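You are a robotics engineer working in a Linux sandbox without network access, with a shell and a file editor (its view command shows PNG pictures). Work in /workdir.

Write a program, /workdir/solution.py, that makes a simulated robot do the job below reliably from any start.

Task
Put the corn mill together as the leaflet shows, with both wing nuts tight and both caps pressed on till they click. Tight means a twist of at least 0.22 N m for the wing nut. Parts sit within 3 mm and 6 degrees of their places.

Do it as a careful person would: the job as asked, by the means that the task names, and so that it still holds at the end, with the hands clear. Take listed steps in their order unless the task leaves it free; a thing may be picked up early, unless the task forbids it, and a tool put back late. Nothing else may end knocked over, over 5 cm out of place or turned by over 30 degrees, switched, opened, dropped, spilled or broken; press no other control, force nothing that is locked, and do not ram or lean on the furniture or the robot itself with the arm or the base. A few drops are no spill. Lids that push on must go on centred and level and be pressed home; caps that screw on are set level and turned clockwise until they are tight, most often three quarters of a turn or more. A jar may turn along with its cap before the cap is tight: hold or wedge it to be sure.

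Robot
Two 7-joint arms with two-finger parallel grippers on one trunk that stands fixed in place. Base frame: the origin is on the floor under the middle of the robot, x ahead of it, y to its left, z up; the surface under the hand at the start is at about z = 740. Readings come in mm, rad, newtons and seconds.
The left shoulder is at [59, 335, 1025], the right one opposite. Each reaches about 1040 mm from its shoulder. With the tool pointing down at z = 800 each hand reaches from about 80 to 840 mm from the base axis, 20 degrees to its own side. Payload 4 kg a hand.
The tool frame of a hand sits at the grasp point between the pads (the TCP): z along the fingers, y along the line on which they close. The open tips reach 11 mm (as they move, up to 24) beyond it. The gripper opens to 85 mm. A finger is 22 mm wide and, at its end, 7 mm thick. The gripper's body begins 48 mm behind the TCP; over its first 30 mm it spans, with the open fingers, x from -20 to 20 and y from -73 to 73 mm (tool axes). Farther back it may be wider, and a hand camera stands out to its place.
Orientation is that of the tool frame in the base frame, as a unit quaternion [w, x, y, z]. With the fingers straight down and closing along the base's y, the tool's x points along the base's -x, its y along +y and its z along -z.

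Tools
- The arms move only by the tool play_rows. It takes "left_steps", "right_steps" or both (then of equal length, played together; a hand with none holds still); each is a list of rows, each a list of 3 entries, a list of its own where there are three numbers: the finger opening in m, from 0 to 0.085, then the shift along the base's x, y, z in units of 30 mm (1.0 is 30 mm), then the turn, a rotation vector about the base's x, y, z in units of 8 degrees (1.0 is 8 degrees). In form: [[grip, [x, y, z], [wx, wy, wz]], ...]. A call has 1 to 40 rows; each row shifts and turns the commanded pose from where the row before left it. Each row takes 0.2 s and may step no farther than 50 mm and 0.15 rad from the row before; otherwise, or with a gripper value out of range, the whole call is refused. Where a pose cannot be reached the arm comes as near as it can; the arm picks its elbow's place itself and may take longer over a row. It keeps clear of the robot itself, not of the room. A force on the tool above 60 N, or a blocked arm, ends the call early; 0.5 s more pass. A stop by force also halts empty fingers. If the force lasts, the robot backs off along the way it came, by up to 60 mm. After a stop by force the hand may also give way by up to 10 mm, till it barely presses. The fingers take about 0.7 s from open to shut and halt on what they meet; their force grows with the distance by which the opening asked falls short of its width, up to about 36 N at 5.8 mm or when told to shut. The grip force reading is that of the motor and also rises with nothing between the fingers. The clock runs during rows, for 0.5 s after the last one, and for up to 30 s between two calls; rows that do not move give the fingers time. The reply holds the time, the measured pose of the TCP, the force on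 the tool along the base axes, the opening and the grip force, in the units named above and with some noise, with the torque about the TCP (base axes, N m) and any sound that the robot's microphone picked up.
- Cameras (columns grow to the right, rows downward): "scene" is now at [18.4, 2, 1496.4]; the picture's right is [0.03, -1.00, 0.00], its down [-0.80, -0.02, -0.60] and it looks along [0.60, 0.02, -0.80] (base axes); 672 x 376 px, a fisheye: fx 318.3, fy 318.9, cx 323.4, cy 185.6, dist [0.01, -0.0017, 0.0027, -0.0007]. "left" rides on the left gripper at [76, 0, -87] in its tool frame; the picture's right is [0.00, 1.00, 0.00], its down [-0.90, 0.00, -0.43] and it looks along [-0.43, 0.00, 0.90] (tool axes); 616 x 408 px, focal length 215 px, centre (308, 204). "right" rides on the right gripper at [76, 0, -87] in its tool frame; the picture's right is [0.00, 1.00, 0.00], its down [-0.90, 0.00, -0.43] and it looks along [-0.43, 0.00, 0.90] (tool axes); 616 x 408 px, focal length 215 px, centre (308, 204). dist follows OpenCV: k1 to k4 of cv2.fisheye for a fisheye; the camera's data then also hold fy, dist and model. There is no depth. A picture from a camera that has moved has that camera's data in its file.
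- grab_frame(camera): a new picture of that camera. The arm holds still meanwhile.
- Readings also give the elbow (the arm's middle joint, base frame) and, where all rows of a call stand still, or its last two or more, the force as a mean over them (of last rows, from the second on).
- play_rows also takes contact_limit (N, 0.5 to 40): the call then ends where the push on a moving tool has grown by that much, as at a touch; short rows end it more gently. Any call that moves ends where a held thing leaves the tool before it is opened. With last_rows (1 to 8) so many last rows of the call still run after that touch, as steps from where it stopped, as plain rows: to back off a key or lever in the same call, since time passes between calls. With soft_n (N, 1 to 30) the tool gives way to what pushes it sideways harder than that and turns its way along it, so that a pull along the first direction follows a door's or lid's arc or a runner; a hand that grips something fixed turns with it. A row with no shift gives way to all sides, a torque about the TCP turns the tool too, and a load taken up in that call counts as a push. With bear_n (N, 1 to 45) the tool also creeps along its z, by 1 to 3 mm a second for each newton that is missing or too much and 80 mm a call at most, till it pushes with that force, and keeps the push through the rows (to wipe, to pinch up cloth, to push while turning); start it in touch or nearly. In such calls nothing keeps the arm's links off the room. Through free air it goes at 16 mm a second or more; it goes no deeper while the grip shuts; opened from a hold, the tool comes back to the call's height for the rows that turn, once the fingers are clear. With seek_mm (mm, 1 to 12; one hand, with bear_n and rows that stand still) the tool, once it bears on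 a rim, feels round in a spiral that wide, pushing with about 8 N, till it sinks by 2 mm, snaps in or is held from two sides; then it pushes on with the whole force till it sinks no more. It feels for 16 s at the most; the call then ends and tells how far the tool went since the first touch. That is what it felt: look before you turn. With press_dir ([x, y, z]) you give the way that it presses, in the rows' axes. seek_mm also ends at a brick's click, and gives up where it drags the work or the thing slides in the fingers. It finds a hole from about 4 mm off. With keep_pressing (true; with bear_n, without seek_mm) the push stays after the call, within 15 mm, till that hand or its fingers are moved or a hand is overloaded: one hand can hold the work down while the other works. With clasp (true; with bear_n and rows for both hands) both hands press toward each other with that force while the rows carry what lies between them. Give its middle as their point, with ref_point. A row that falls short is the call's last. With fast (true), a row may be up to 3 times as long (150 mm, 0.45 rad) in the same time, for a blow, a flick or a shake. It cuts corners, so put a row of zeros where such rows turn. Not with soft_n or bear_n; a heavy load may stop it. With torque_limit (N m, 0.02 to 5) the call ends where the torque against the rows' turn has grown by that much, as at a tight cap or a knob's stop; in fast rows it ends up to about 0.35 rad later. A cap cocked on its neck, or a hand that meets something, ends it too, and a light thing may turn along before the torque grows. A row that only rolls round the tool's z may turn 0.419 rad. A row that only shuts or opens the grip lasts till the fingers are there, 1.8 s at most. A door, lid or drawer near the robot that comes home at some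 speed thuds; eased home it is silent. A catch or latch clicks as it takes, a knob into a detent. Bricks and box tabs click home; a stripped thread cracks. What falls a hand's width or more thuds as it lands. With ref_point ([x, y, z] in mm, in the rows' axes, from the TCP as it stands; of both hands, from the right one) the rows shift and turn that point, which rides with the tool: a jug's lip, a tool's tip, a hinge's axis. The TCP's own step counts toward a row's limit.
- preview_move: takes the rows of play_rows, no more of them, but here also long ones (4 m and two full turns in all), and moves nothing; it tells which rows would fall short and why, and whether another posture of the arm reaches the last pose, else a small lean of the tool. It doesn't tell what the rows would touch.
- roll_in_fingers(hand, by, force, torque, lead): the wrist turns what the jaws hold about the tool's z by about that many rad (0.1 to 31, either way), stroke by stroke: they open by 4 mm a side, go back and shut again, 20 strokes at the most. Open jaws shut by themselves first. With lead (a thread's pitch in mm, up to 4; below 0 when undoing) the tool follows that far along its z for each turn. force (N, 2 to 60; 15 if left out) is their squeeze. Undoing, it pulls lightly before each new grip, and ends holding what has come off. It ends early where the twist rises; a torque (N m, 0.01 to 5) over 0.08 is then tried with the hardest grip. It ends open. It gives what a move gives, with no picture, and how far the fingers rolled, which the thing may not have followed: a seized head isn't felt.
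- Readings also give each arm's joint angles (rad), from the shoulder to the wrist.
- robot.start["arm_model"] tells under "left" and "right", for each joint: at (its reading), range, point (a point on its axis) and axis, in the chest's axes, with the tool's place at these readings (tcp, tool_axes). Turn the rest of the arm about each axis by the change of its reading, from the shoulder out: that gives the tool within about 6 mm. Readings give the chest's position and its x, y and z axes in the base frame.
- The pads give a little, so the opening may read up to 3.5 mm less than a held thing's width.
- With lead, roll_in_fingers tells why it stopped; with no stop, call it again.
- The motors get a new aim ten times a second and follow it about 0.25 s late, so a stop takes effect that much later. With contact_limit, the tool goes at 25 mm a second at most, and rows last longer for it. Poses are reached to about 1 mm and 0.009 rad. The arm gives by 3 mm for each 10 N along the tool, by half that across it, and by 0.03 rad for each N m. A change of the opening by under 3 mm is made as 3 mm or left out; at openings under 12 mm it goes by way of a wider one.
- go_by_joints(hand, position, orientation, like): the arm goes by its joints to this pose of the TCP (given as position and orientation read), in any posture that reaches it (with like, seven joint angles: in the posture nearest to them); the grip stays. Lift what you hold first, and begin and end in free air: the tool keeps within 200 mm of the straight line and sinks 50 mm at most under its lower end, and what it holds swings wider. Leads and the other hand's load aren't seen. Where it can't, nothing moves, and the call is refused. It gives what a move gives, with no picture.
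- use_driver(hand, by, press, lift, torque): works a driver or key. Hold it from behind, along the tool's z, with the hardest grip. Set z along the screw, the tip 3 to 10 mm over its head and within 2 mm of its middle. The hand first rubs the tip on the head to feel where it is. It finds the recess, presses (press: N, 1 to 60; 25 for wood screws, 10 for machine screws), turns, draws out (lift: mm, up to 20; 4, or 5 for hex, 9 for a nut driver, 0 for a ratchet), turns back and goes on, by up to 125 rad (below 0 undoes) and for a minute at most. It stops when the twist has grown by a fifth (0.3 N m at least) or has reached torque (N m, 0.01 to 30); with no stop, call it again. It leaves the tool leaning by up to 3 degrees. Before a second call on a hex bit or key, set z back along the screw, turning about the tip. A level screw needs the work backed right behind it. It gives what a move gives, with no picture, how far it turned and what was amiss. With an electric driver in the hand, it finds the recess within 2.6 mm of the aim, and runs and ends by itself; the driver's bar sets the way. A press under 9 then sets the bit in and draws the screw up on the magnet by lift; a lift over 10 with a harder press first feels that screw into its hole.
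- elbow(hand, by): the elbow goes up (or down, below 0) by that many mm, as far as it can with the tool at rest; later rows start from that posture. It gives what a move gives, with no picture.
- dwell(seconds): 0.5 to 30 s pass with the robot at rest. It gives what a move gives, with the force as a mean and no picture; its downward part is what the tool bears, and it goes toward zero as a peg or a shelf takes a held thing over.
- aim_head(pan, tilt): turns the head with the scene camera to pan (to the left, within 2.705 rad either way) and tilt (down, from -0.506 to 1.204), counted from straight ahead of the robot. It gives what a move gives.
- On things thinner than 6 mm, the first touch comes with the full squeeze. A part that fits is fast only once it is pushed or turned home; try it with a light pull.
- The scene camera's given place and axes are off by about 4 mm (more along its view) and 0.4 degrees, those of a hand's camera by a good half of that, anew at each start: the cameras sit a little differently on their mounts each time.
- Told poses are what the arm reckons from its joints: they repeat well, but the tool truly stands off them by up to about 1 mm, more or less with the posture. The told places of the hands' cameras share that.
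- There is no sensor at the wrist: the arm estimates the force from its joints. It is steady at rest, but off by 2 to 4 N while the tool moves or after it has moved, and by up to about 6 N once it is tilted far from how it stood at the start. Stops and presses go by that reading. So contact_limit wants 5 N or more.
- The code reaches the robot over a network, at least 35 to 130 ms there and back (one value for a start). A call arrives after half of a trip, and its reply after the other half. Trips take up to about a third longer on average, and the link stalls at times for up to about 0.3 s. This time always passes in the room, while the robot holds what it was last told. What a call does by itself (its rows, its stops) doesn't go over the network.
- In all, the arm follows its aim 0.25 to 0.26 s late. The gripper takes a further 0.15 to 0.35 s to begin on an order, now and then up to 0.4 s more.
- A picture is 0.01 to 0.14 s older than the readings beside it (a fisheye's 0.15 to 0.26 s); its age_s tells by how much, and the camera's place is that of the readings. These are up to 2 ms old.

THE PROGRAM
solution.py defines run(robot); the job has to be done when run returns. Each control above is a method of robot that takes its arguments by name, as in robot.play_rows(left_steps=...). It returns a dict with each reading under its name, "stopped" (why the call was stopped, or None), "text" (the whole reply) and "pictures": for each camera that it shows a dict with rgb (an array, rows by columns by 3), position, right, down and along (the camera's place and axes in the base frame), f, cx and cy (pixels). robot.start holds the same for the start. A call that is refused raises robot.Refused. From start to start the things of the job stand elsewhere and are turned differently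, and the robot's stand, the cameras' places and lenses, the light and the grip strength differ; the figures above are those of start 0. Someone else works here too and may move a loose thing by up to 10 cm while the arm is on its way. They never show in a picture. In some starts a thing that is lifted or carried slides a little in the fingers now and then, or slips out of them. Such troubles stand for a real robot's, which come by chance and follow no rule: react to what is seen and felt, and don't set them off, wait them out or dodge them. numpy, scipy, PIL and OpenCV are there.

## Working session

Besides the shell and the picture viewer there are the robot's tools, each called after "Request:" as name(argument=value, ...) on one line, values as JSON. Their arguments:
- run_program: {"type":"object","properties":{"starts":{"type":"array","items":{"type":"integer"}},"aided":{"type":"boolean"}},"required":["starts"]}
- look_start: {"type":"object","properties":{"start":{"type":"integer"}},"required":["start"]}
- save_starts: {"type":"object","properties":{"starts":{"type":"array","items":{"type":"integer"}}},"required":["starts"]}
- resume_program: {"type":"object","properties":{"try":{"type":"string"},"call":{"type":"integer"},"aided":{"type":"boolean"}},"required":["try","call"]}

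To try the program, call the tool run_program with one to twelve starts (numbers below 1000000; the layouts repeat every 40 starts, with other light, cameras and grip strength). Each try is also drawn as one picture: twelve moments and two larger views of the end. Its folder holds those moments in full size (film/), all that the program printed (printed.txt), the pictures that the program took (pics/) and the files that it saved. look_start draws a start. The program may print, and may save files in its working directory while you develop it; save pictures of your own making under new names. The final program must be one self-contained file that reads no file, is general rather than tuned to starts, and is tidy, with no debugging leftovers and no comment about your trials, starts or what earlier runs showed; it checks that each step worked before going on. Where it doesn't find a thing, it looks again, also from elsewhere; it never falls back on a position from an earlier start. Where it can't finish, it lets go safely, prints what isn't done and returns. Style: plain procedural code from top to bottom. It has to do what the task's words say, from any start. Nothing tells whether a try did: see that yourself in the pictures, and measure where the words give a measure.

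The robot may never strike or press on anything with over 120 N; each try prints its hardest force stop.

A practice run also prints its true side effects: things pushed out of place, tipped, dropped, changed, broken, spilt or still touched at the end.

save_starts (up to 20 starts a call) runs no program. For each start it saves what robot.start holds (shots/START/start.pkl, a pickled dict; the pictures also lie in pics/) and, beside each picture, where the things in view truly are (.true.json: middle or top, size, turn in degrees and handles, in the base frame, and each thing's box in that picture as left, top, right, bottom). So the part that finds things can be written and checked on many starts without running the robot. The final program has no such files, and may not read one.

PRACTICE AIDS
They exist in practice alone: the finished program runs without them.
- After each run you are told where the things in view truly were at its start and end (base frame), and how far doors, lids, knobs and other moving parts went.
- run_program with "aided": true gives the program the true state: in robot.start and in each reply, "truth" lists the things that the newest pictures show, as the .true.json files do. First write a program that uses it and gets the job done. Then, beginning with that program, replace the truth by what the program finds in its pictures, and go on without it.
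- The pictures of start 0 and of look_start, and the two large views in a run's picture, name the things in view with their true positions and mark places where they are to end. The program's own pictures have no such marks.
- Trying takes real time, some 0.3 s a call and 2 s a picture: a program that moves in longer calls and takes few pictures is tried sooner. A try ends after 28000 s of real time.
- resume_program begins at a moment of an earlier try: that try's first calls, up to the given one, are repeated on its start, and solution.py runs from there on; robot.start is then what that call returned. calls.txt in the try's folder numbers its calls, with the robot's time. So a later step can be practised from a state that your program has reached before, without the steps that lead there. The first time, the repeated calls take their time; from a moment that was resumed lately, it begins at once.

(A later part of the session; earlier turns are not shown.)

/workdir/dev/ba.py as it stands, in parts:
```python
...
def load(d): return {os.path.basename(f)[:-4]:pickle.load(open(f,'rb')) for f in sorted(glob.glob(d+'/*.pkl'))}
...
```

Request:
run_program(starts=[2025,2033,2002,2008,2009,2012,2014,2015,2017,2020,2021,2024])

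```text
start 2025: the program ran to its end; ended at 1500 s after 734 calls; force stops 0; side effects: none; picture: runs/055_start2025/film.png
truly, at the start (base frame, mm): corn mill base middle [532.0, -29.0, 832.0], turned -93.0 degrees; masa pan middle [607.0, 327.0, 768.0], turned 17.0 degrees; furrowed bed stone middle [578.0, 166.0, 769.0], turned -93.0 degrees; bronze bush middle [433.0, 72.0, 760.0], turned 172.0 degrees; bronze bush middle [423.0, 11.0, 760.0], turned -93.0 degrees; steel spindle middle [574.0, -201.0, 822.0], turned -93.0 degrees; runner stone middle [356.0, 374.0, 769.0], turned -49.0 degrees; feed worm middle [421.0, -44.0, 765.0], turned -93.0 degrees; corn hopper middle [420.0, 166.0, 780.0], turned -93.0 degrees; spacer tube middle [571.0, -261.0, 811.0], turned -93.0 degrees; spacer tube middle [569.0, -316.0, 811.0], turned -93.0 degrees; bridge bar middle [361.0, -42.0, 762.0], turned -93.0 degrees; washer middle [353.0, -222.0, 758.0], turned -93.0 degrees; washer middle [351.0, -272.0, 758.0], turned -93.0 degrees; crank arm middle [490.0, -281.0, 788.0], turned -93.0 degrees; wooden crank grip middle [445.0, -282.0, 772.0], turned 65.0 degrees
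truly, at the end (base frame, mm): corn mill base middle [532.0, -29.0, 832.0], turned -93.0 degrees; masa pan middle [532.0, -29.0, 784.0], turned 20.0 degrees; furrowed bed stone middle [532.0, -29.0, 793.0], turned -90.0 degrees; bronze bush middle [531.0, -30.0, 896.0], turned -92.0 degrees; runner stone middle [531.0, -28.0, 817.0], turned 179.0 degrees; feed worm middle [531.0, -29.0, 852.0], turned -77.0 degrees; corn hopper middle [532.0, -28.0, 852.0], turned -164.0 degrees; spacer tube middle [536.0, 68.0, 827.0], turned -105.0 degrees; spacer tube middle [527.0, -128.0, 827.0], turned -90.0 degrees; bridge bar middle [532.0, -29.0, 893.0], turned -93.0 degrees; crank arm middle [530.0, -47.0, 947.0], turned -92.0 degrees; wooden crank grip middle [528.0, -119.0, 953.0], turned 58.0 degrees; wing nut middle [536.0, 69.0, 909.0], turned -71.0 degrees; wing nut middle [527.0, -127.0, 909.0], turned -94.0 degrees; black spindle cap middle [531.0, -30.0, 941.0], turned -93.0 degrees; blue grip cap middle [528.0, -120.0, 984.0], turned -171.0 degrees
The mill is together, both wing nuts are tight and both caps have clicked.

start 2033: the program ran to its end; ended at 1642 s after 807 calls; force stops 0; side effects: none; picture: runs/055_start2033/film.png
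truly, at the start (base frame, mm): corn mill base middle [471.0, 158.0, 832.0], turned -88.0 degrees; masa pan middle [529.0, 575.0, 768.0], turned -96.0 degrees; furrowed bed stone middle [505.0, 382.0, 769.0], turned -96.0 degrees; bronze bush middle [426.0, 315.0, 760.0], turned 7.0 degrees; bronze bush middle [351.0, 199.0, 760.0], turned -102.0 degrees; steel spindle middle [527.0, -10.0, 822.0], turned -88.0 degrees; runner stone middle [346.0, 550.0, 769.0], turned 41.0 degrees; feed worm middle [362.0, 135.0, 765.0], turned -88.0 degrees; corn hopper middle [344.0, 344.0, 780.0], turned -88.0 degrees; spacer tube middle [529.0, -70.0, 811.0], turned -88.0 degrees; spacer tube middle [531.0, -125.0, 811.0], turned -88.0 degrees; bridge bar middle [302.0, 132.0, 762.0], turned -88.0 degrees; washer middle [308.0, -47.0, 758.0], turned -88.0 degrees; washer middle [310.0, -97.0, 758.0], turned -88.0 degrees; crank arm middle [450.0, -96.0, 788.0], turned -88.0 degrees; wooden crank grip middle [575.0, -126.0, 772.0], turned -107.0 degrees
truly, at the end (base frame, mm): corn mill base middle [471.0, 158.0, 832.0], turned -88.0 degrees; masa pan middle [472.0, 158.0, 784.0], turned -141.0 degrees; furrowed bed stone middle [471.0, 158.0, 793.0], turned -85.0 degrees; runner stone middle [471.0, 159.0, 817.0], turned 3.0 degrees; feed worm middle [471.0, 159.0, 853.0], turned -84.0 degrees; corn hopper middle [471.0, 159.0, 852.0], turned -86.0 degrees; spacer tube middle [468.0, 256.0, 827.0], turned -101.0 degrees; spacer tube middle [474.0, 60.0, 827.0], turned -86.0 degrees; bridge bar middle [471.0, 158.0, 893.0], turned -88.0 degrees; crank arm middle [473.0, 140.0, 947.0], turned -86.0 degrees; wooden crank grip middle [477.0, 69.0, 953.0], turned -81.0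 degrees; wing nut middle [467.0, 256.0, 909.0], turned 112.0 degrees; wing nut middle [474.0, 61.0, 909.0], turned -120.0 degrees; black spindle cap middle [471.0, 158.0, 941.0], turned -20.0 degrees
The mill is together, both wing nuts are tight and both caps have clicked.

start 2002: the program ran to its end; ended at 1545 s after 751 calls; force stops 0; side effects: none; picture: runs/055_start2002/film.png
truly, at the start (base frame, mm): corn mill base middle [519.0, 127.0, 832.0], turned -85.0 degrees; masa pan middle [533.0, 506.0, 768.0], turned -87.0 degrees; furrowed bed stone middle [513.0, 329.0, 769.0], turned 123.0 degrees; bronze bush middle [402.0, 202.0, 760.0], turned -85.0 degrees; bronze bush middle [406.0, 152.0, 760.0], turned -85.0 degrees; steel spindle middle [583.0, -39.0, 822.0], turned -85.0 degrees; runner stone middle [321.0, 499.0, 769.0], turned -145.0 degrees; feed worm middle [403.0, 75.0, 765.0], turned 31.0 degrees; corn hopper middle [343.0, 321.0, 780.0], turned -120.0 degrees; spacer tube middle [588.0, -98.0, 811.0], turned -85.0 degrees; spacer tube middle [593.0, -153.0, 811.0], turned -85.0 degrees; bridge bar middle [351.0, 92.0, 762.0], turned -85.0 degrees; washer middle [366.0, -87.0, 758.0], turned -85.0 degrees; washer middle [370.0, -137.0, 758.0], turned -85.0 degrees; crank arm middle [510.0, -128.0, 788.0], turned -85.0 degrees; wooden crank grip middle [626.0, -236.0, 772.0], turned 94.0 degrees
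truly, at the end (base frame, mm): corn mill base middle [519.0, 127.0, 832.0], turned -85.0 degrees; masa pan middle [518.0, 127.0, 784.0], turned -143.0 degrees; furrowed bed stone middle [519.0, 127.0, 793.0], turned 98.0 degrees; bronze bush middle [519.0, 128.0, 896.0], turned -85.0 degrees; runner stone middle [519.0, 128.0, 817.0], turned 5.0 degrees; feed worm middle [519.0, 127.0, 852.0], turned 50.0 degrees; corn hopper middle [519.0, 128.0, 852.0], turned -124.0 degrees; spacer tube middle [510.0, 225.0, 827.0], turned -71.0 degrees; spacer tube middle [527.0, 30.0, 827.0], turned -86.0 degrees; bridge bar middle [518.0, 127.0, 893.0], turned 95.0 degrees; crank arm middle [520.0, 109.0, 947.0], turned -85.0 degrees; wooden crank grip middle [525.0, 37.0, 953.0], turned 34.0 degrees; wing nut middle [527.0, 29.0, 909.0], turned -120.0 degrees; wing nut middle [511.0, 224.0, 909.0], turned 65.0 degrees; black spindle cap middle [518.0, 127.0, 941.0], turned -44.0 degrees; blue grip cap middle [525.0, 37.0, 984.0], turned 152.0 degrees
Trying again: the bridge slipped out of the fingers.
The mill is together, both wing nuts are tight and both caps have clicked.

start 2008: the program ran to its end; ended at 1353 s after 643 calls; force stops 0; side effects: none; picture: runs/055_start2008/film.png
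truly, at the start (base frame, mm): corn mill base middle [604.0, 162.0, 832.0], turned 102.0 degrees; masa pan middle [558.0, 575.0, 768.0], turned -117.0 degrees; furrowed bed stone middle [572.0, 384.0, 769.0], turned -119.0 degrees; bronze bush middle [448.0, 238.0, 760.0], turned -87.0 degrees; bronze bush middle [451.0, 188.0, 760.0], turned -87.0 degrees; steel spindle middle [621.0, -8.0, 822.0], turned -87.0 degrees; runner stone middle [389.0, 481.0, 769.0], turned -87.0 degrees; feed worm middle [453.0, 113.0, 765.0], turned -113.0 degrees; corn hopper middle [359.0, 346.0, 780.0], turned -5.0 degrees; spacer tube middle [624.0, -68.0, 811.0], turned -87.0 degrees; spacer tube middle [627.0, -123.0, 811.0], turned -87.0 degrees; bridge bar middle [393.0, 130.0, 762.0], turned -87.0 degrees; washer middle [403.0, -49.0, 758.0], turned -87.0 degrees; washer middle [405.0, -99.0, 758.0], turned -87.0 degrees; crank arm middle [477.0, -253.0, 788.0], turned 94.0 degrees; wooden crank grip middle [561.0, -195.0, 772.0], turned 5.0 degrees
truly, at the end (base frame, mm): corn mill base middle [604.0, 162.0, 832.0], turned 102.0 degrees; masa pan middle [605.0, 163.0, 784.0], turned -112.0 degrees; furrowed bed stone middle [604.0, 162.0, 793.0], turned -75.0 degrees; bronze bush middle [604.0, 162.0, 896.0], turned -93.0 degrees; runner stone middle [604.0, 162.0, 817.0], turned 10.0 degrees; feed worm middle [604.0, 162.0, 852.0], turned -125.0 degrees; corn hopper middle [605.0, 162.0, 852.0], turned -82.0 degrees; spacer tube middle [584.0, 258.0, 827.0], turned -80.0 degrees; spacer tube middle [624.0, 67.0, 827.0], turned -90.0 degrees; bridge bar middle [605.0, 162.0, 893.0], turned -78.0 degrees; crank arm middle [607.0, 145.0, 948.0], turned -79.0 degrees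; wooden crank grip middle [621.0, 75.0, 953.0], turned 9.0 degrees; wing nut middle [625.0, 66.0, 909.0], turned 122.0 degrees; wing nut middle [584.0, 258.0, 909.0], turned -53.0 degrees; black spindle cap middle [604.0, 162.0, 941.0], turned 178.0 degrees; blue grip cap middle [621.0, 74.0, 984.0], turned 45.0 degrees
The mill is together, both wing nuts are tight and both caps have clicked.

start 2009: the program ran to its end; ended at 1707 s after 840 calls; force stops 0; side effects: none; picture: runs/055_start2009/film.png
truly, at the start (base frame, mm): corn mill base middle [483.0, 94.0, 832.0], turned -89.0 degrees; masa pan middle [547.0, 497.0, 768.0], turned 152.0 degrees; furrowed bed stone middle [519.0, 291.0, 769.0], turned -89.0 degrees; bronze bush middle [372.0, 178.0, 760.0], turned -89.0 degrees; bronze bush middle [426.0, 246.0, 760.0], turned -172.0 degrees; steel spindle middle [535.0, -75.0, 822.0], turned -89.0 degrees; runner stone middle [325.0, 466.0, 769.0], turned 10.0 degrees; feed worm middle [374.0, 73.0, 765.0], turned -89.0 degrees; corn hopper middle [318.0, 278.0, 780.0], turned -54.0 degrees; spacer tube middle [536.0, -135.0, 811.0], turned -89.0 degrees; spacer tube middle [537.0, -190.0, 811.0], turned -89.0 degrees; bridge bar middle [314.0, 72.0, 762.0], turned -89.0 degrees; washer middle [316.0, -108.0, 758.0], turned -89.0 degrees; washer middle [316.0, -158.0, 758.0], turned -89.0 degrees; crank arm middle [456.0, -159.0, 788.0], turned -89.0 degrees; wooden crank grip middle [567.0, -228.0, 772.0], turned -96.0 degrees
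truly, at the end (base frame, mm): corn mill base middle [484.0, 94.0, 832.0], turned -89.0 degrees; masa pan middle [484.0, 94.0, 784.0], turned 105.0 degrees; furrowed bed stone middle [484.0, 94.0, 793.0], turned -86.0 degrees; bronze bush middle [484.0, 94.0, 896.0], turned 136.0 degrees; bronze bush middle [484.0, 95.0, 810.0], turned 176.0 degrees; runner stone middle [484.0, 94.0, 817.0], turned -90.0 degrees; feed worm middle [484.0, 95.0, 852.0], turned -86.0 degrees; corn hopper middle [484.0, 95.0, 852.0], turned -98.0 degrees; spacer tube middle [483.0, 192.0, 827.0], turned -104.0 degrees; spacer tube middle [485.0, -4.0, 827.0], turned -89.0 degrees; bridge bar middle [484.0, 94.0, 893.0], turned -89.0 degrees; crank arm middle [483.0, 76.0, 947.0], turned -89.0 degrees; wooden crank grip middle [485.0, 4.0, 953.0], turned -81.0 degrees; wing nut middle [485.0, -4.0, 909.0], turned 140.0 degrees; wing nut middle [482.0, 192.0, 909.0], turned 85.0 degrees; black spindle cap middle [483.0, 94.0, 940.0], turned 55.0 degrees
Trying again: the bed stone slipped out of the fingers.
Trying again: the bridge slipped out of the fingers.
Trying again: the bush slipped out of the fingers.
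Trying again: the bush slipped out of the fingers.
The mill is together, both wing nuts are tight and both caps have clicked.

start 2012: the program ran to its end; ended at 1561 s after 767 calls; force stops 0; side effects: none; picture: runs/055_start2012/film.png
truly, at the start (base frame, mm): corn mill base middle [499.0, -9.0, 832.0], turned -92.0 degrees; masa pan middle [543.0, 362.0, 768.0], turned -31.0 degrees; furrowed bed stone middle [529.0, 182.0, 769.0], turned -9.0 degrees; bronze bush middle [392.0, 79.0, 760.0], turned -92.0 degrees; bronze bush middle [390.0, 29.0, 760.0], turned -92.0 degrees; steel spindle middle [544.0, -181.0, 822.0], turned -92.0 degrees; runner stone middle [366.0, 412.0, 769.0], turned -106.0 degrees; feed worm middle [385.0, -42.0, 765.0], turned -72.0 degrees; corn hopper middle [385.0, 184.0, 780.0], turned -92.0 degrees; spacer tube middle [542.0, -241.0, 811.0], turned -92.0 degrees; spacer tube middle [540.0, -296.0, 811.0], turned -92.0 degrees; bridge bar middle [329.0, -24.0, 762.0], turned -92.0 degrees; washer middle [323.0, -204.0, 758.0], turned -92.0 degrees; washer middle [321.0, -254.0, 758.0], turned -92.0 degrees; crank arm middle [455.0, -276.0, 788.0], turned -104.0 degrees; wooden crank grip middle [405.0, -389.0, 772.0], turned -105.0 degrees
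truly, at the end (base frame, mm): corn mill base middle [499.0, -9.0, 832.0], turned -92.0 degrees; masa pan middle [498.0, -10.0, 784.0], turned -75.0 degrees; furrowed bed stone middle [499.0, -9.0, 793.0], turned 1.0 degrees; bronze bush middle [499.0, -9.0, 896.0], turned -93.0 degrees; runner stone middle [499.0, -9.0, 817.0], turned 177.0 degrees; feed worm middle [499.0, -9.0, 852.0], turned -108.0 degrees; corn hopper middle [499.0, -9.0, 852.0], turned -142.0 degrees; spacer tube middle [502.0, 88.0, 827.0], turned -79.0 degrees; spacer tube middle [496.0, -107.0, 827.0], turned -94.0 degrees; bridge bar middle [499.0, -9.0, 893.0], turned -92.0 degrees; crank arm middle [498.0, -27.0, 948.0], turned -93.0 degrees; wooden crank grip middle [494.0, -99.0, 953.0], turned -78.0 degrees; wing nut middle [502.0, 89.0, 909.0], turned 133.0 degrees; wing nut middle [496.0, -107.0, 909.0], turned 174.0 degrees; black spindle cap middle [499.0, -9.0, 940.0], turned -132.0 degrees; blue grip cap middle [495.0, -99.0, 984.0], turned 86.0 degrees
Trying again: the blue cap is not on its seat.
The mill is together, both wing nuts are tight and both caps have clicked.

start 2014: the program ran to its end; ended at 1449 s after 678 calls; force stops 0; side effects: none; picture: runs/055_start2014/film.png
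truly, at the start (base frame, mm): corn mill base middle [667.0, 54.0, 832.0], turned -96.0 degrees; masa pan middle [713.0, 461.0, 768.0], turned -112.0 degrees; furrowed bed stone middle [726.0, 246.0, 769.0], turned -96.0 degrees; bronze bush middle [567.0, 151.0, 760.0], turned -96.0 degrees; bronze bush middle [562.0, 101.0, 760.0], turned -96.0 degrees; steel spindle middle [699.0, -120.0, 822.0], turned -96.0 degrees; runner stone middle [534.0, 432.0, 769.0], turned 22.0 degrees; feed worm middle [556.0, 46.0, 765.0], turned -96.0 degrees; corn hopper middle [533.0, 263.0, 780.0], turned -4.0 degrees; spacer tube middle [692.0, -180.0, 811.0], turned -96.0 degrees; spacer tube middle [686.0, -235.0, 811.0], turned -96.0 degrees; bridge bar middle [496.0, 53.0, 762.0], turned -96.0 degrees; washer middle [477.0, -126.0, 758.0], turned -96.0 degrees; washer middle [471.0, -176.0, 758.0], turned -96.0 degrees; crank arm middle [610.0, -194.0, 788.0], turned -96.0 degrees; wooden crank grip middle [576.0, -309.0, 772.0], turned 100.0 degrees
truly, at the end (base frame, mm): corn mill base middle [667.0, 54.0, 832.0], turned -96.0 degrees; masa pan middle [667.0, 53.0, 784.0], turned -111.0 degrees; furrowed bed stone middle [667.0, 54.0, 793.0], turned -94.0 degrees; bronze bush middle [667.0, 54.0, 810.0], turned -76.0 degrees; bronze bush middle [667.0, 54.0, 896.0], turned -82.0 degrees; runner stone middle [667.0, 54.0, 817.0], turned 86.0 degrees; feed worm middle [667.0, 54.0, 852.0], turned 161.0 degrees; corn hopper middle [666.0, 54.0, 852.0], turned -56.0 degrees; spacer tube middle [678.0, 152.0, 827.0], turned -128.0 degrees; spacer tube middle [657.0, -44.0, 827.0], turned -97.0 degrees; bridge bar middle [668.0, 54.0, 893.0], turned -96.0 degrees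; crank arm middle [666.0, 37.0, 948.0], turned -94.0 degrees; wooden crank grip middle [662.0, -35.0, 954.0], turned 60.0 degrees; wing nut middle [678.0, 151.0, 909.0], turned 0.0 degrees; wing nut middle [657.0, -43.0, 909.0], turned -107.0 degrees; black spindle cap middle [667.0, 54.0, 941.0], turned 128.0 degrees
The mill is together, both wing nuts are tight and both caps have clicked.

start 2015: the program ran to its end; ended at 1672 s after 809 calls; force stops 0; side effects: none; picture: runs/055_start2015/film.png
truly, at the start (base frame, mm): corn mill base middle [518.0, 102.0, 832.0], turned -85.0 degrees; masa pan middle [544.0, 478.0, 768.0], turned -127.0 degrees; furrowed bed stone middle [538.0, 301.0, 769.0], turned -85.0 degrees; bronze bush middle [401.0, 176.0, 760.0], turned -85.0 degrees; bronze bush middle [405.0, 127.0, 760.0], turned -85.0 degrees; steel spindle middle [583.0, -63.0, 822.0], turned -85.0 degrees; runner stone middle [316.0, 493.0, 769.0], turned -22.0 degrees; feed worm middle [410.0, 72.0, 765.0], turned -85.0 degrees; corn hopper middle [382.0, 280.0, 780.0], turned -85.0 degrees; spacer tube middle [588.0, -123.0, 811.0], turned -85.0 degrees; spacer tube middle [593.0, -178.0, 811.0], turned -85.0 degrees; bridge bar middle [350.0, 67.0, 762.0], turned -85.0 degrees; washer middle [366.0, -113.0, 758.0], turned -85.0 degrees; washer middle [371.0, -163.0, 758.0], turned -85.0 degrees; crank arm middle [510.0, -153.0, 788.0], turned -85.0 degrees; wooden crank grip middle [577.0, -223.0, 772.0], turned 143.0 degrees
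truly, at the end (base frame, mm): corn mill base middle [518.0, 102.0, 832.0], turned -85.0 degrees; masa pan middle [519.0, 101.0, 784.0], turned 164.0 degrees; furrowed bed stone middle [518.0, 102.0, 793.0], turned -81.0 degrees; bronze bush middle [517.0, 102.0, 896.0], turned -84.0 degrees; steel spindle middle [517.0, 102.0, 870.0], turned -84.0 degrees; runner stone middle [517.0, 102.0, 817.0], turned -176.0 degrees; feed worm middle [517.0, 102.0, 852.0], turned -99.0 degrees; corn hopper middle [518.0, 103.0, 852.0], turned -128.0 degrees; spacer tube middle [509.0, 200.0, 827.0], turned -85.0 degrees; spacer tube middle [527.0, 4.0, 827.0], turned -78.0 degrees; bridge bar middle [518.0, 102.0, 893.0], turned -84.0 degrees; crank arm middle [520.0, 85.0, 948.0], turned -84.0 degrees; wooden crank grip middle [528.0, 14.0, 954.0], turned 144.0 degrees; wing nut middle [509.0, 199.0, 909.0], turned 103.0 degrees; wing nut middle [527.0, 4.0, 909.0], turned 144.0 degrees; black spindle cap middle [517.0, 103.0, 940.0], turned 6.0 degrees
Trying again: the hopper slipped out of the fingers.
Trying again: the tube slipped out of the fingers.
Trying again: the bridge slipped out of the fingers.
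Trying again: the bush slipped out of the fingers.
The mill is together, both wing nuts are tight and both caps have clicked.

start 2017: the program ran to its end; ended at 1410 s after 682 calls; force stops 0; side effects: none; picture: runs/055_start2017/film.png
truly, at the start (base frame, mm): corn mill base middle [509.0, 40.0, 832.0], turned -95.0 degrees; masa pan middle [598.0, 428.0, 768.0], turned 54.0 degrees; furrowed bed stone middle [563.0, 233.0, 769.0], turned -95.0 degrees; bronze bush middle [428.0, 153.0, 760.0], turned 11.0 degrees; bronze bush middle [402.0, 85.0, 760.0], turned -95.0 degrees; steel spindle middle [544.0, -133.0, 822.0], turned -95.0 degrees; runner stone middle [393.0, 439.0, 769.0], turned -75.0 degrees; feed worm middle [397.0, 30.0, 765.0], turned -95.0 degrees; corn hopper middle [331.0, 258.0, 780.0], turned 151.0 degrees; spacer tube middle [539.0, -193.0, 811.0], turned -95.0 degrees; spacer tube middle [534.0, -248.0, 811.0], turned -95.0 degrees; bridge bar middle [338.0, 35.0, 762.0], turned -95.0 degrees; washer middle [322.0, -144.0, 758.0], turned -95.0 degrees; washer middle [318.0, -194.0, 758.0], turned -95.0 degrees; crank arm middle [457.0, -209.0, 788.0], turned -95.0 degrees; wooden crank grip middle [548.0, -339.0, 772.0], turned -48.0 degrees
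truly, at the end (base frame, mm): corn mill base middle [509.0, 40.0, 832.0], turned -95.0 degrees; masa pan middle [509.0, 40.0, 784.0], turned 50.0 degrees; furrowed bed stone middle [509.0, 41.0, 793.0], turned -92.0 degrees; bronze bush middle [509.0, 40.0, 896.0], turned -95.0 degrees; steel spindle middle [508.0, 40.0, 870.0], turned -95.0 degrees; runner stone middle [508.0, 40.0, 817.0], turned 176.0 degrees; feed worm middle [509.0, 40.0, 853.0], turned -96.0 degrees; corn hopper middle [508.0, 40.0, 852.0], turned 121.0 degrees; spacer tube middle [517.0, 138.0, 827.0], turned -140.0 degrees; spacer tube middle [500.0, -57.0, 827.0], turned -95.0 degrees; bridge bar middle [508.0, 40.0, 893.0], turned -95.0 degrees; washer middle [500.0, -57.0, 899.0], turned -80.0 degrees; crank arm middle [507.0, 21.0, 947.0], turned -95.0 degrees; wooden crank grip middle [501.0, -50.0, 952.0], turned -78.0 degrees; wing nut middle [517.0, 138.0, 909.0], turned 48.0 degrees; wing nut middle [500.0, -57.0, 909.0], turned 46.0 degrees
The mill is together, both wing nuts are tight and both caps have clicked.

start 2020: the program ran to its end; ended at 2067 s after 880 calls; force stops 0; side effects: none; picture: runs/055_start2020/film.png
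truly, at the start (base frame, mm): corn mill base middle [706.0, 89.0, 832.0], turned -96.0 degrees; masa pan middle [812.0, 462.0, 768.0], turned 171.0 degrees; furrowed bed stone middle [764.0, 281.0, 769.0], turned -96.0 degrees; bronze bush middle [627.0, 202.0, 760.0], turned -57.0 degrees; bronze bush middle [600.0, 135.0, 760.0], turned -96.0 degrees; steel spindle middle [738.0, -86.0, 822.0], turned -96.0 degrees; runner stone middle [604.0, 509.0, 769.0], turned 106.0 degrees; feed worm middle [595.0, 80.0, 765.0], turned -96.0 degrees; corn hopper middle [606.0, 290.0, 780.0], turned -96.0 degrees; spacer tube middle [732.0, -145.0, 811.0], turned -96.0 degrees; spacer tube middle [727.0, -200.0, 811.0], turned -96.0 degrees; bridge bar middle [535.0, 86.0, 762.0], turned -96.0 degrees; washer middle [516.0, -93.0, 758.0], turned -96.0 degrees; washer middle [511.0, -143.0, 758.0], turned -96.0 degrees; crank arm middle [650.0, -160.0, 788.0], turned -96.0 degrees; wooden crank grip middle [524.0, -278.0, 772.0], turned 126.0 degrees
truly, at the end (base frame, mm): corn mill base middle [706.0, 88.0, 832.0], turned -96.0 degrees; masa pan middle [706.0, 88.0, 784.0], turned 174.0 degrees; furrowed bed stone middle [706.0, 89.0, 793.0], turned -97.0 degrees; bronze bush middle [707.0, 89.0, 810.0], turned -66.0 degrees; bronze bush middle [705.0, 89.0, 896.0], turned -111.0 degrees; runner stone middle [706.0, 89.0, 817.0], turned 163.0 degrees; feed worm middle [706.0, 89.0, 852.0], turned -119.0 degrees; corn hopper middle [707.0, 89.0, 852.0], turned -111.0 degrees; spacer tube middle [717.0, 186.0, 827.0], turned -97.0 degrees; spacer tube middle [696.0, -9.0, 827.0], turned -97.0 degrees; bridge bar middle [706.0, 89.0, 893.0], turned -96.0 degrees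; crank arm middle [701.0, 70.0, 947.0], turned -99.0 degrees; wooden crank grip middle [689.0, -1.0, 952.0], turned -2.0 degrees; wing nut middle [716.0, 186.0, 909.0], turned 103.0 degrees; wing nut middle [696.0, -9.0, 909.0], turned 11.0 degrees; black spindle cap middle [704.0, 88.0, 941.0], turned 142.0 degrees
Trying again: the grip does not go down.
Trying again: the blue cap is not on its seat.
The mill is together, both wing nuts are tight and both caps have clicked.

start 2021: the program ran to its end; ended at 1613 s after 779 calls; force stops 0; side effects: none; picture: runs/055_start2021/film.png
truly, at the start (base frame, mm): corn mill base middle [581.0, 21.0, 832.0], turned -90.0 degrees; masa pan middle [659.0, 390.0, 768.0], turned 22.0 degrees; furrowed bed stone middle [619.0, 218.0, 769.0], turned -90.0 degrees; bronze bush middle [494.0, 192.0, 760.0], turned 156.0 degrees; bronze bush middle [471.0, 56.0, 760.0], turned -90.0 degrees; steel spindle middle [630.0, -149.0, 822.0], turned -90.0 degrees; runner stone middle [473.0, 436.0, 769.0], turned 15.0 degrees; feed worm middle [471.0, 1.0, 765.0], turned -90.0 degrees; corn hopper middle [380.0, 216.0, 780.0], turned 54.0 degrees; spacer tube middle [630.0, -209.0, 811.0], turned -90.0 degrees; spacer tube middle [630.0, -264.0, 811.0], turned -90.0 degrees; bridge bar middle [411.0, 1.0, 762.0], turned -90.0 degrees; washer middle [410.0, -179.0, 758.0], turned -90.0 degrees; washer middle [410.0, -229.0, 758.0], turned -90.0 degrees; crank arm middle [446.0, -404.0, 788.0], turned 179.0 degrees; wooden crank grip middle [713.0, -267.0, 752.0], turned -90.0 degrees
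truly, at the end (base frame, mm): corn mill base middle [581.0, 21.0, 832.0], turned -90.0 degrees; masa pan middle [582.0, 21.0, 784.0], turned 36.0 degrees; furrowed bed stone middle [581.0, 21.0, 793.0], turned -87.0 degrees; runner stone middle [580.0, 21.0, 817.0], turned -87.0 degrees; feed worm middle [580.0, 21.0, 852.0], turned -73.0 degrees; corn hopper middle [579.0, 21.0, 852.0], turned 8.0 degrees; spacer tube middle [580.0, -77.0, 827.0], turned -90.0 degrees; spacer tube middle [581.0, 119.0, 827.0], turned -105.0 degrees; bridge bar middle [581.0, 21.0, 893.0], turned -90.0 degrees; crank arm middle [581.0, 3.0, 948.0], turned -87.0 degrees; wooden crank grip middle [585.0, -69.0, 954.0], turned 121.0 degrees; wing nut middle [581.0, -77.0, 909.0], turned -97.0 degrees; black spindle cap middle [580.0, 21.0, 941.0], turned -166.0 degrees
Trying again: the grip slipped out of the fingers.
Trying again: the grip slipped out of the fingers.
The mill is together, both wing nuts are tight and both caps have clicked.

start 2024: the program ran to its end; ended at 1459 s after 713 calls; force stops 0; side effects: none; picture: runs/055_start2024/film.png
truly, at the start (base frame, mm): corn mill base middle [578.0, 60.0, 832.0], turned -85.0 degrees; masa pan middle [573.0, 467.0, 768.0], turned 144.0 degrees; furrowed bed stone middle [598.0, 260.0, 769.0], turned -85.0 degrees; bronze bush middle [523.0, 241.0, 760.0], turned -113.0 degrees; bronze bush middle [465.0, 86.0, 760.0], turned -85.0 degrees; steel spindle middle [642.0, -105.0, 822.0], turned -85.0 degrees; runner stone middle [390.0, 408.0, 769.0], turned 119.0 degrees; feed worm middle [470.0, 31.0, 765.0], turned -85.0 degrees; corn hopper middle [373.0, 223.0, 780.0], turned -118.0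 degrees; spacer tube middle [648.0, -164.0, 811.0], turned -85.0 degrees; spacer tube middle [652.0, -219.0, 811.0], turned -85.0 degrees; bridge bar middle [410.0, 26.0, 762.0], turned -85.0 degrees; washer middle [426.0, -154.0, 758.0], turned -85.0 degrees; washer middle [430.0, -203.0, 758.0], turned -85.0 degrees; crank arm middle [570.0, -194.0, 788.0], turned -85.0 degrees; wooden crank grip middle [513.0, -242.0, 772.0], turned -129.0 degrees
truly, at the end (base frame, mm): corn mill base middle [578.0, 60.0, 832.0], turned -85.0 degrees; masa pan middle [577.0, 60.0, 784.0], turned 149.0 degrees; furrowed bed stone middle [578.0, 60.0, 793.0], turned -82.0 degrees; bronze bush middle [577.0, 61.0, 896.0], turned -85.0 degrees; runner stone middle [577.0, 61.0, 817.0], turned 4.0 degrees; feed worm middle [577.0, 60.0, 852.0], turned -75.0 degrees; corn hopper middle [577.0, 60.0, 852.0], turned -142.0 degrees; spacer tube middle [586.0, -38.0, 827.0], turned -85.0 degrees; spacer tube middle [569.0, 158.0, 827.0], turned -130.0 degrees; bridge bar middle [577.0, 61.0, 893.0], turned 95.0 degrees; washer middle [586.0, -37.0, 899.0], turned -86.0 degrees; crank arm middle [578.0, 42.0, 947.0], turned -85.0 degrees; wooden crank grip middle [585.0, -29.0, 953.0], turned -88.0 degrees; wing nut middle [569.0, 158.0, 909.0], turned 61.0 degrees; wing nut middle [586.0, -37.0, 909.0], turned -90.0 degrees; black spindle cap middle [577.0, 60.0, 941.0], turned 116.0 degrees
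Trying again: the wing nut slipped out of the fingers.
The mill is together, both wing nuts are tight and both caps have clicked.
```

```bash
cd /workdir/runs; ls 055_start2021 055_start2021/film; python3 -c "
from PIL import Image
import glob
for f in sorted(glob.glob('055_start2021/film/*'))+['055_start2021/film.png']: print(f, Image.open(f).size)
"
```

```text
055_start2021:
calls.txt
film
film.png
pics
printed.txt
solution.py

055_start2021/film:
00_0s.png
01_41s.png
02_109s.png
03_161s.png
04_262s.png
05_371s.png
06_581s.png
07_810s.png
08_999s.png
09_1170s.png
10_1439s.png
11_1613s.png
055_start2021/film/00_0s.png (640, 400)
055_start2021/film/01_41s.png (640, 400)
055_start2021/film/02_109s.png (640, 400)
055_start2021/film/03_161s.png (640, 400)
055_start2021/film/04_262s.png (640, 400)
055_start2021/film/05_371s.png (640, 400)
055_start2021/film/06_581s.png (640, 400)
055_start2021/film/07_810s.png (640, 400)
055_start2021/film/08_999s.png (640, 400)
055_start2021/film/09_1170s.png (640, 400)
055_start2021/film/10_1439s.png (640, 400)
055_start2021/film/11_1613s.png (640, 400)
055_start2021/film.png (1280, 1000)
```

View /workdir/runs/055_start2021/film.png

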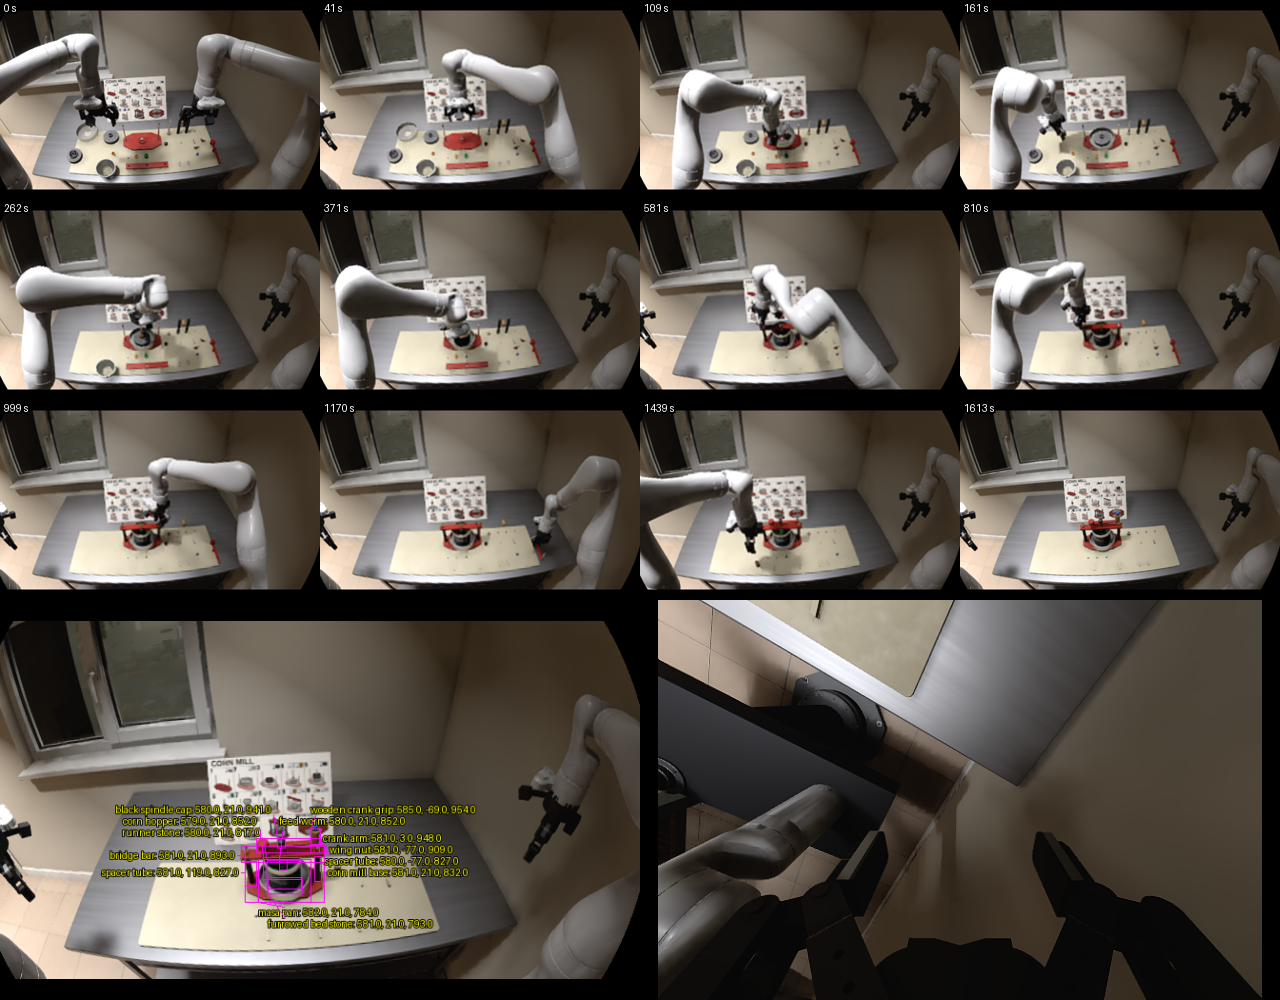

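```bash
cd /workdir/runs; ls 055_start2021/pics | tail -12; tail -25 055_start2021/calls.txt | cut -c1-260; cat ../dev/shw.py; cat 055_start2021/pics/$(ls 055_start2021/pics | grep json | tail -1)
```

```text
806_right.json
806_right.png
809_right.json
809_right.png
821_right.json
821_right.png
824_right.json
824_right.png
833_right.json
833_right.png
837_right.json
837_right.png
755 1552.5 s play_rows
756 1554.2 s play_rows
757 1556.0 s play_rows
758 1558.3 s play_rows
759 1559.9 s play_rows
760 1561.6 s play_rows
761 1561.7 s grab_frame
762 1566.6 s play_rows
763 1571.6 s play_rows
764 1571.6 s grab_frame
765 1576.6 s play_rows
766 1578.3 s play_rows
767 1580.7 s play_rows
768 1582.4 s play_rows
769 1584.8 s play_rows
770 1586.3 s play_rows
771 1590.1 s play_rows
772 1593.7 s play_rows
773 1593.7 s grab_frame
774 1598.7 s play_rows
775 1603.7 s play_rows
776 1603.7 s grab_frame
777 1605.9 s play_rows
778 1609.2 s play_rows
779 1612.6 s play_rows
import sys,glob,os,cv2,numpy as np,json
d='/workdir/runs/'+sys.argv[1]; a,b=int(sys.argv[2]),int(sys.argv[3])
calls=[l.split() for l in open(d+'/calls.txt')]
g=[(int(c[0]),c[1]) for c in calls if c[3]=='grab_frame']
ps=sorted(glob.glob(d+'/pics/*.png'),key=lambda p:int(os.path.basename(p).split('_')[0]))
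ps=ps[len(ps)-len(g):]
ims=[]
for (n,t),p in zip(g,ps):
    if a<=n<=b:
        im=cv2.imread(p)[::-1,::-1].copy(); im=(255*(im/255.)**.7).astype(np.uint8); im=cv2.resize(im,(512,339))
        j=json.load(open(p[:-3]+'json'))
        cv2.putText(im,f"{n} {t}s {os.path.basename(p)} {j['position']}",(3,14),0,.45,(0,255,255),1); ims.append(im); print(n,t,p,j['position'])
cols=3
while len(ims)%cols: ims.append(ims[0]*0)
cv2.imwrite('/tmp/m.png',np.vstack([np.hstack(ims[i:i+cols]) for i in range(0,len(ims),cols)]))
{"position": [465.5, -123.9, 1134.2], "right": [-0.7045, 0.7097, -0.0029], "down": [0.402, 0.4023, 0.8225], "along": [0.5849, 0.5784, -0.5687], "f": 215.3, "cx": 308.0, "cy": 204.0, "age_s": 0.024}
```

```bash
cd /workdir/dev; cat > endv.py <<'E'
import sys,glob,os,cv2,numpy as np,json
# endv.py RUN start:x:y ...
run=sys.argv[1]; tiles=[]
for a in sys.argv[2:]:
    s,x,y=a.split(':'); P=np.array([float(x),float(y)-15,915.])
    ps=sorted(glob.glob(f'/workdir/runs/{run}_start{s}/pics/*.png'),key=lambda p:int(os.path.basename(p).split('_')[0]))
    for p in ps[-2:]:
        j=json.load(open(p[:-3]+'json')); im=cv2.imread(p)
        eye=np.array(j['position']); al=P-eye; D=np.linalg.norm(al); al/=D
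        r=np.cross(al,[0,0,1]); r/=np.linalg.norm(r); dn=np.cross(al,r)
        W,H=400,330; u,v=np.meshgrid(np.arange(W)-W/2,np.arange(H)-H/2); f=W/300*D
        ray=al+u[...,None]/f*r+v[...,None]/f*dn
        z=ray@j['along']; mx=j['cx']+j['f']*(ray@j['right'])/z; my=j['cy']+j['f']*(ray@j['down'])/z
        t=cv2.remap(im,mx.astype('f4'),my.astype('f4'),cv2.INTER_CUBIC); t=(255*(t/255.)**.7).astype(np.uint8)
        cv2.putText(t,s,(3,16),0,.6,(0,255,255),2); tiles.append(t)
while len(tiles)%4: tiles.append(tiles[0]*0)
for k in range(0,len(tiles),12):
    T=tiles[k:k+12]; cv2.imwrite(f'/tmp/e{k//12}.png',np.vstack([np.hstack(T[i:i+4]) for i in range(0,len(T),4)]))
E
python3 endv.py 055 2025:532:-29 2033:471:158 2002:519:127 2008:604:162 2009:484:94 2012:499:-9 2014:667:54 2015:518:102 2017:509:40 2020:706:88 2021:581:21 2024:578:60
```

```text
(no output)
```

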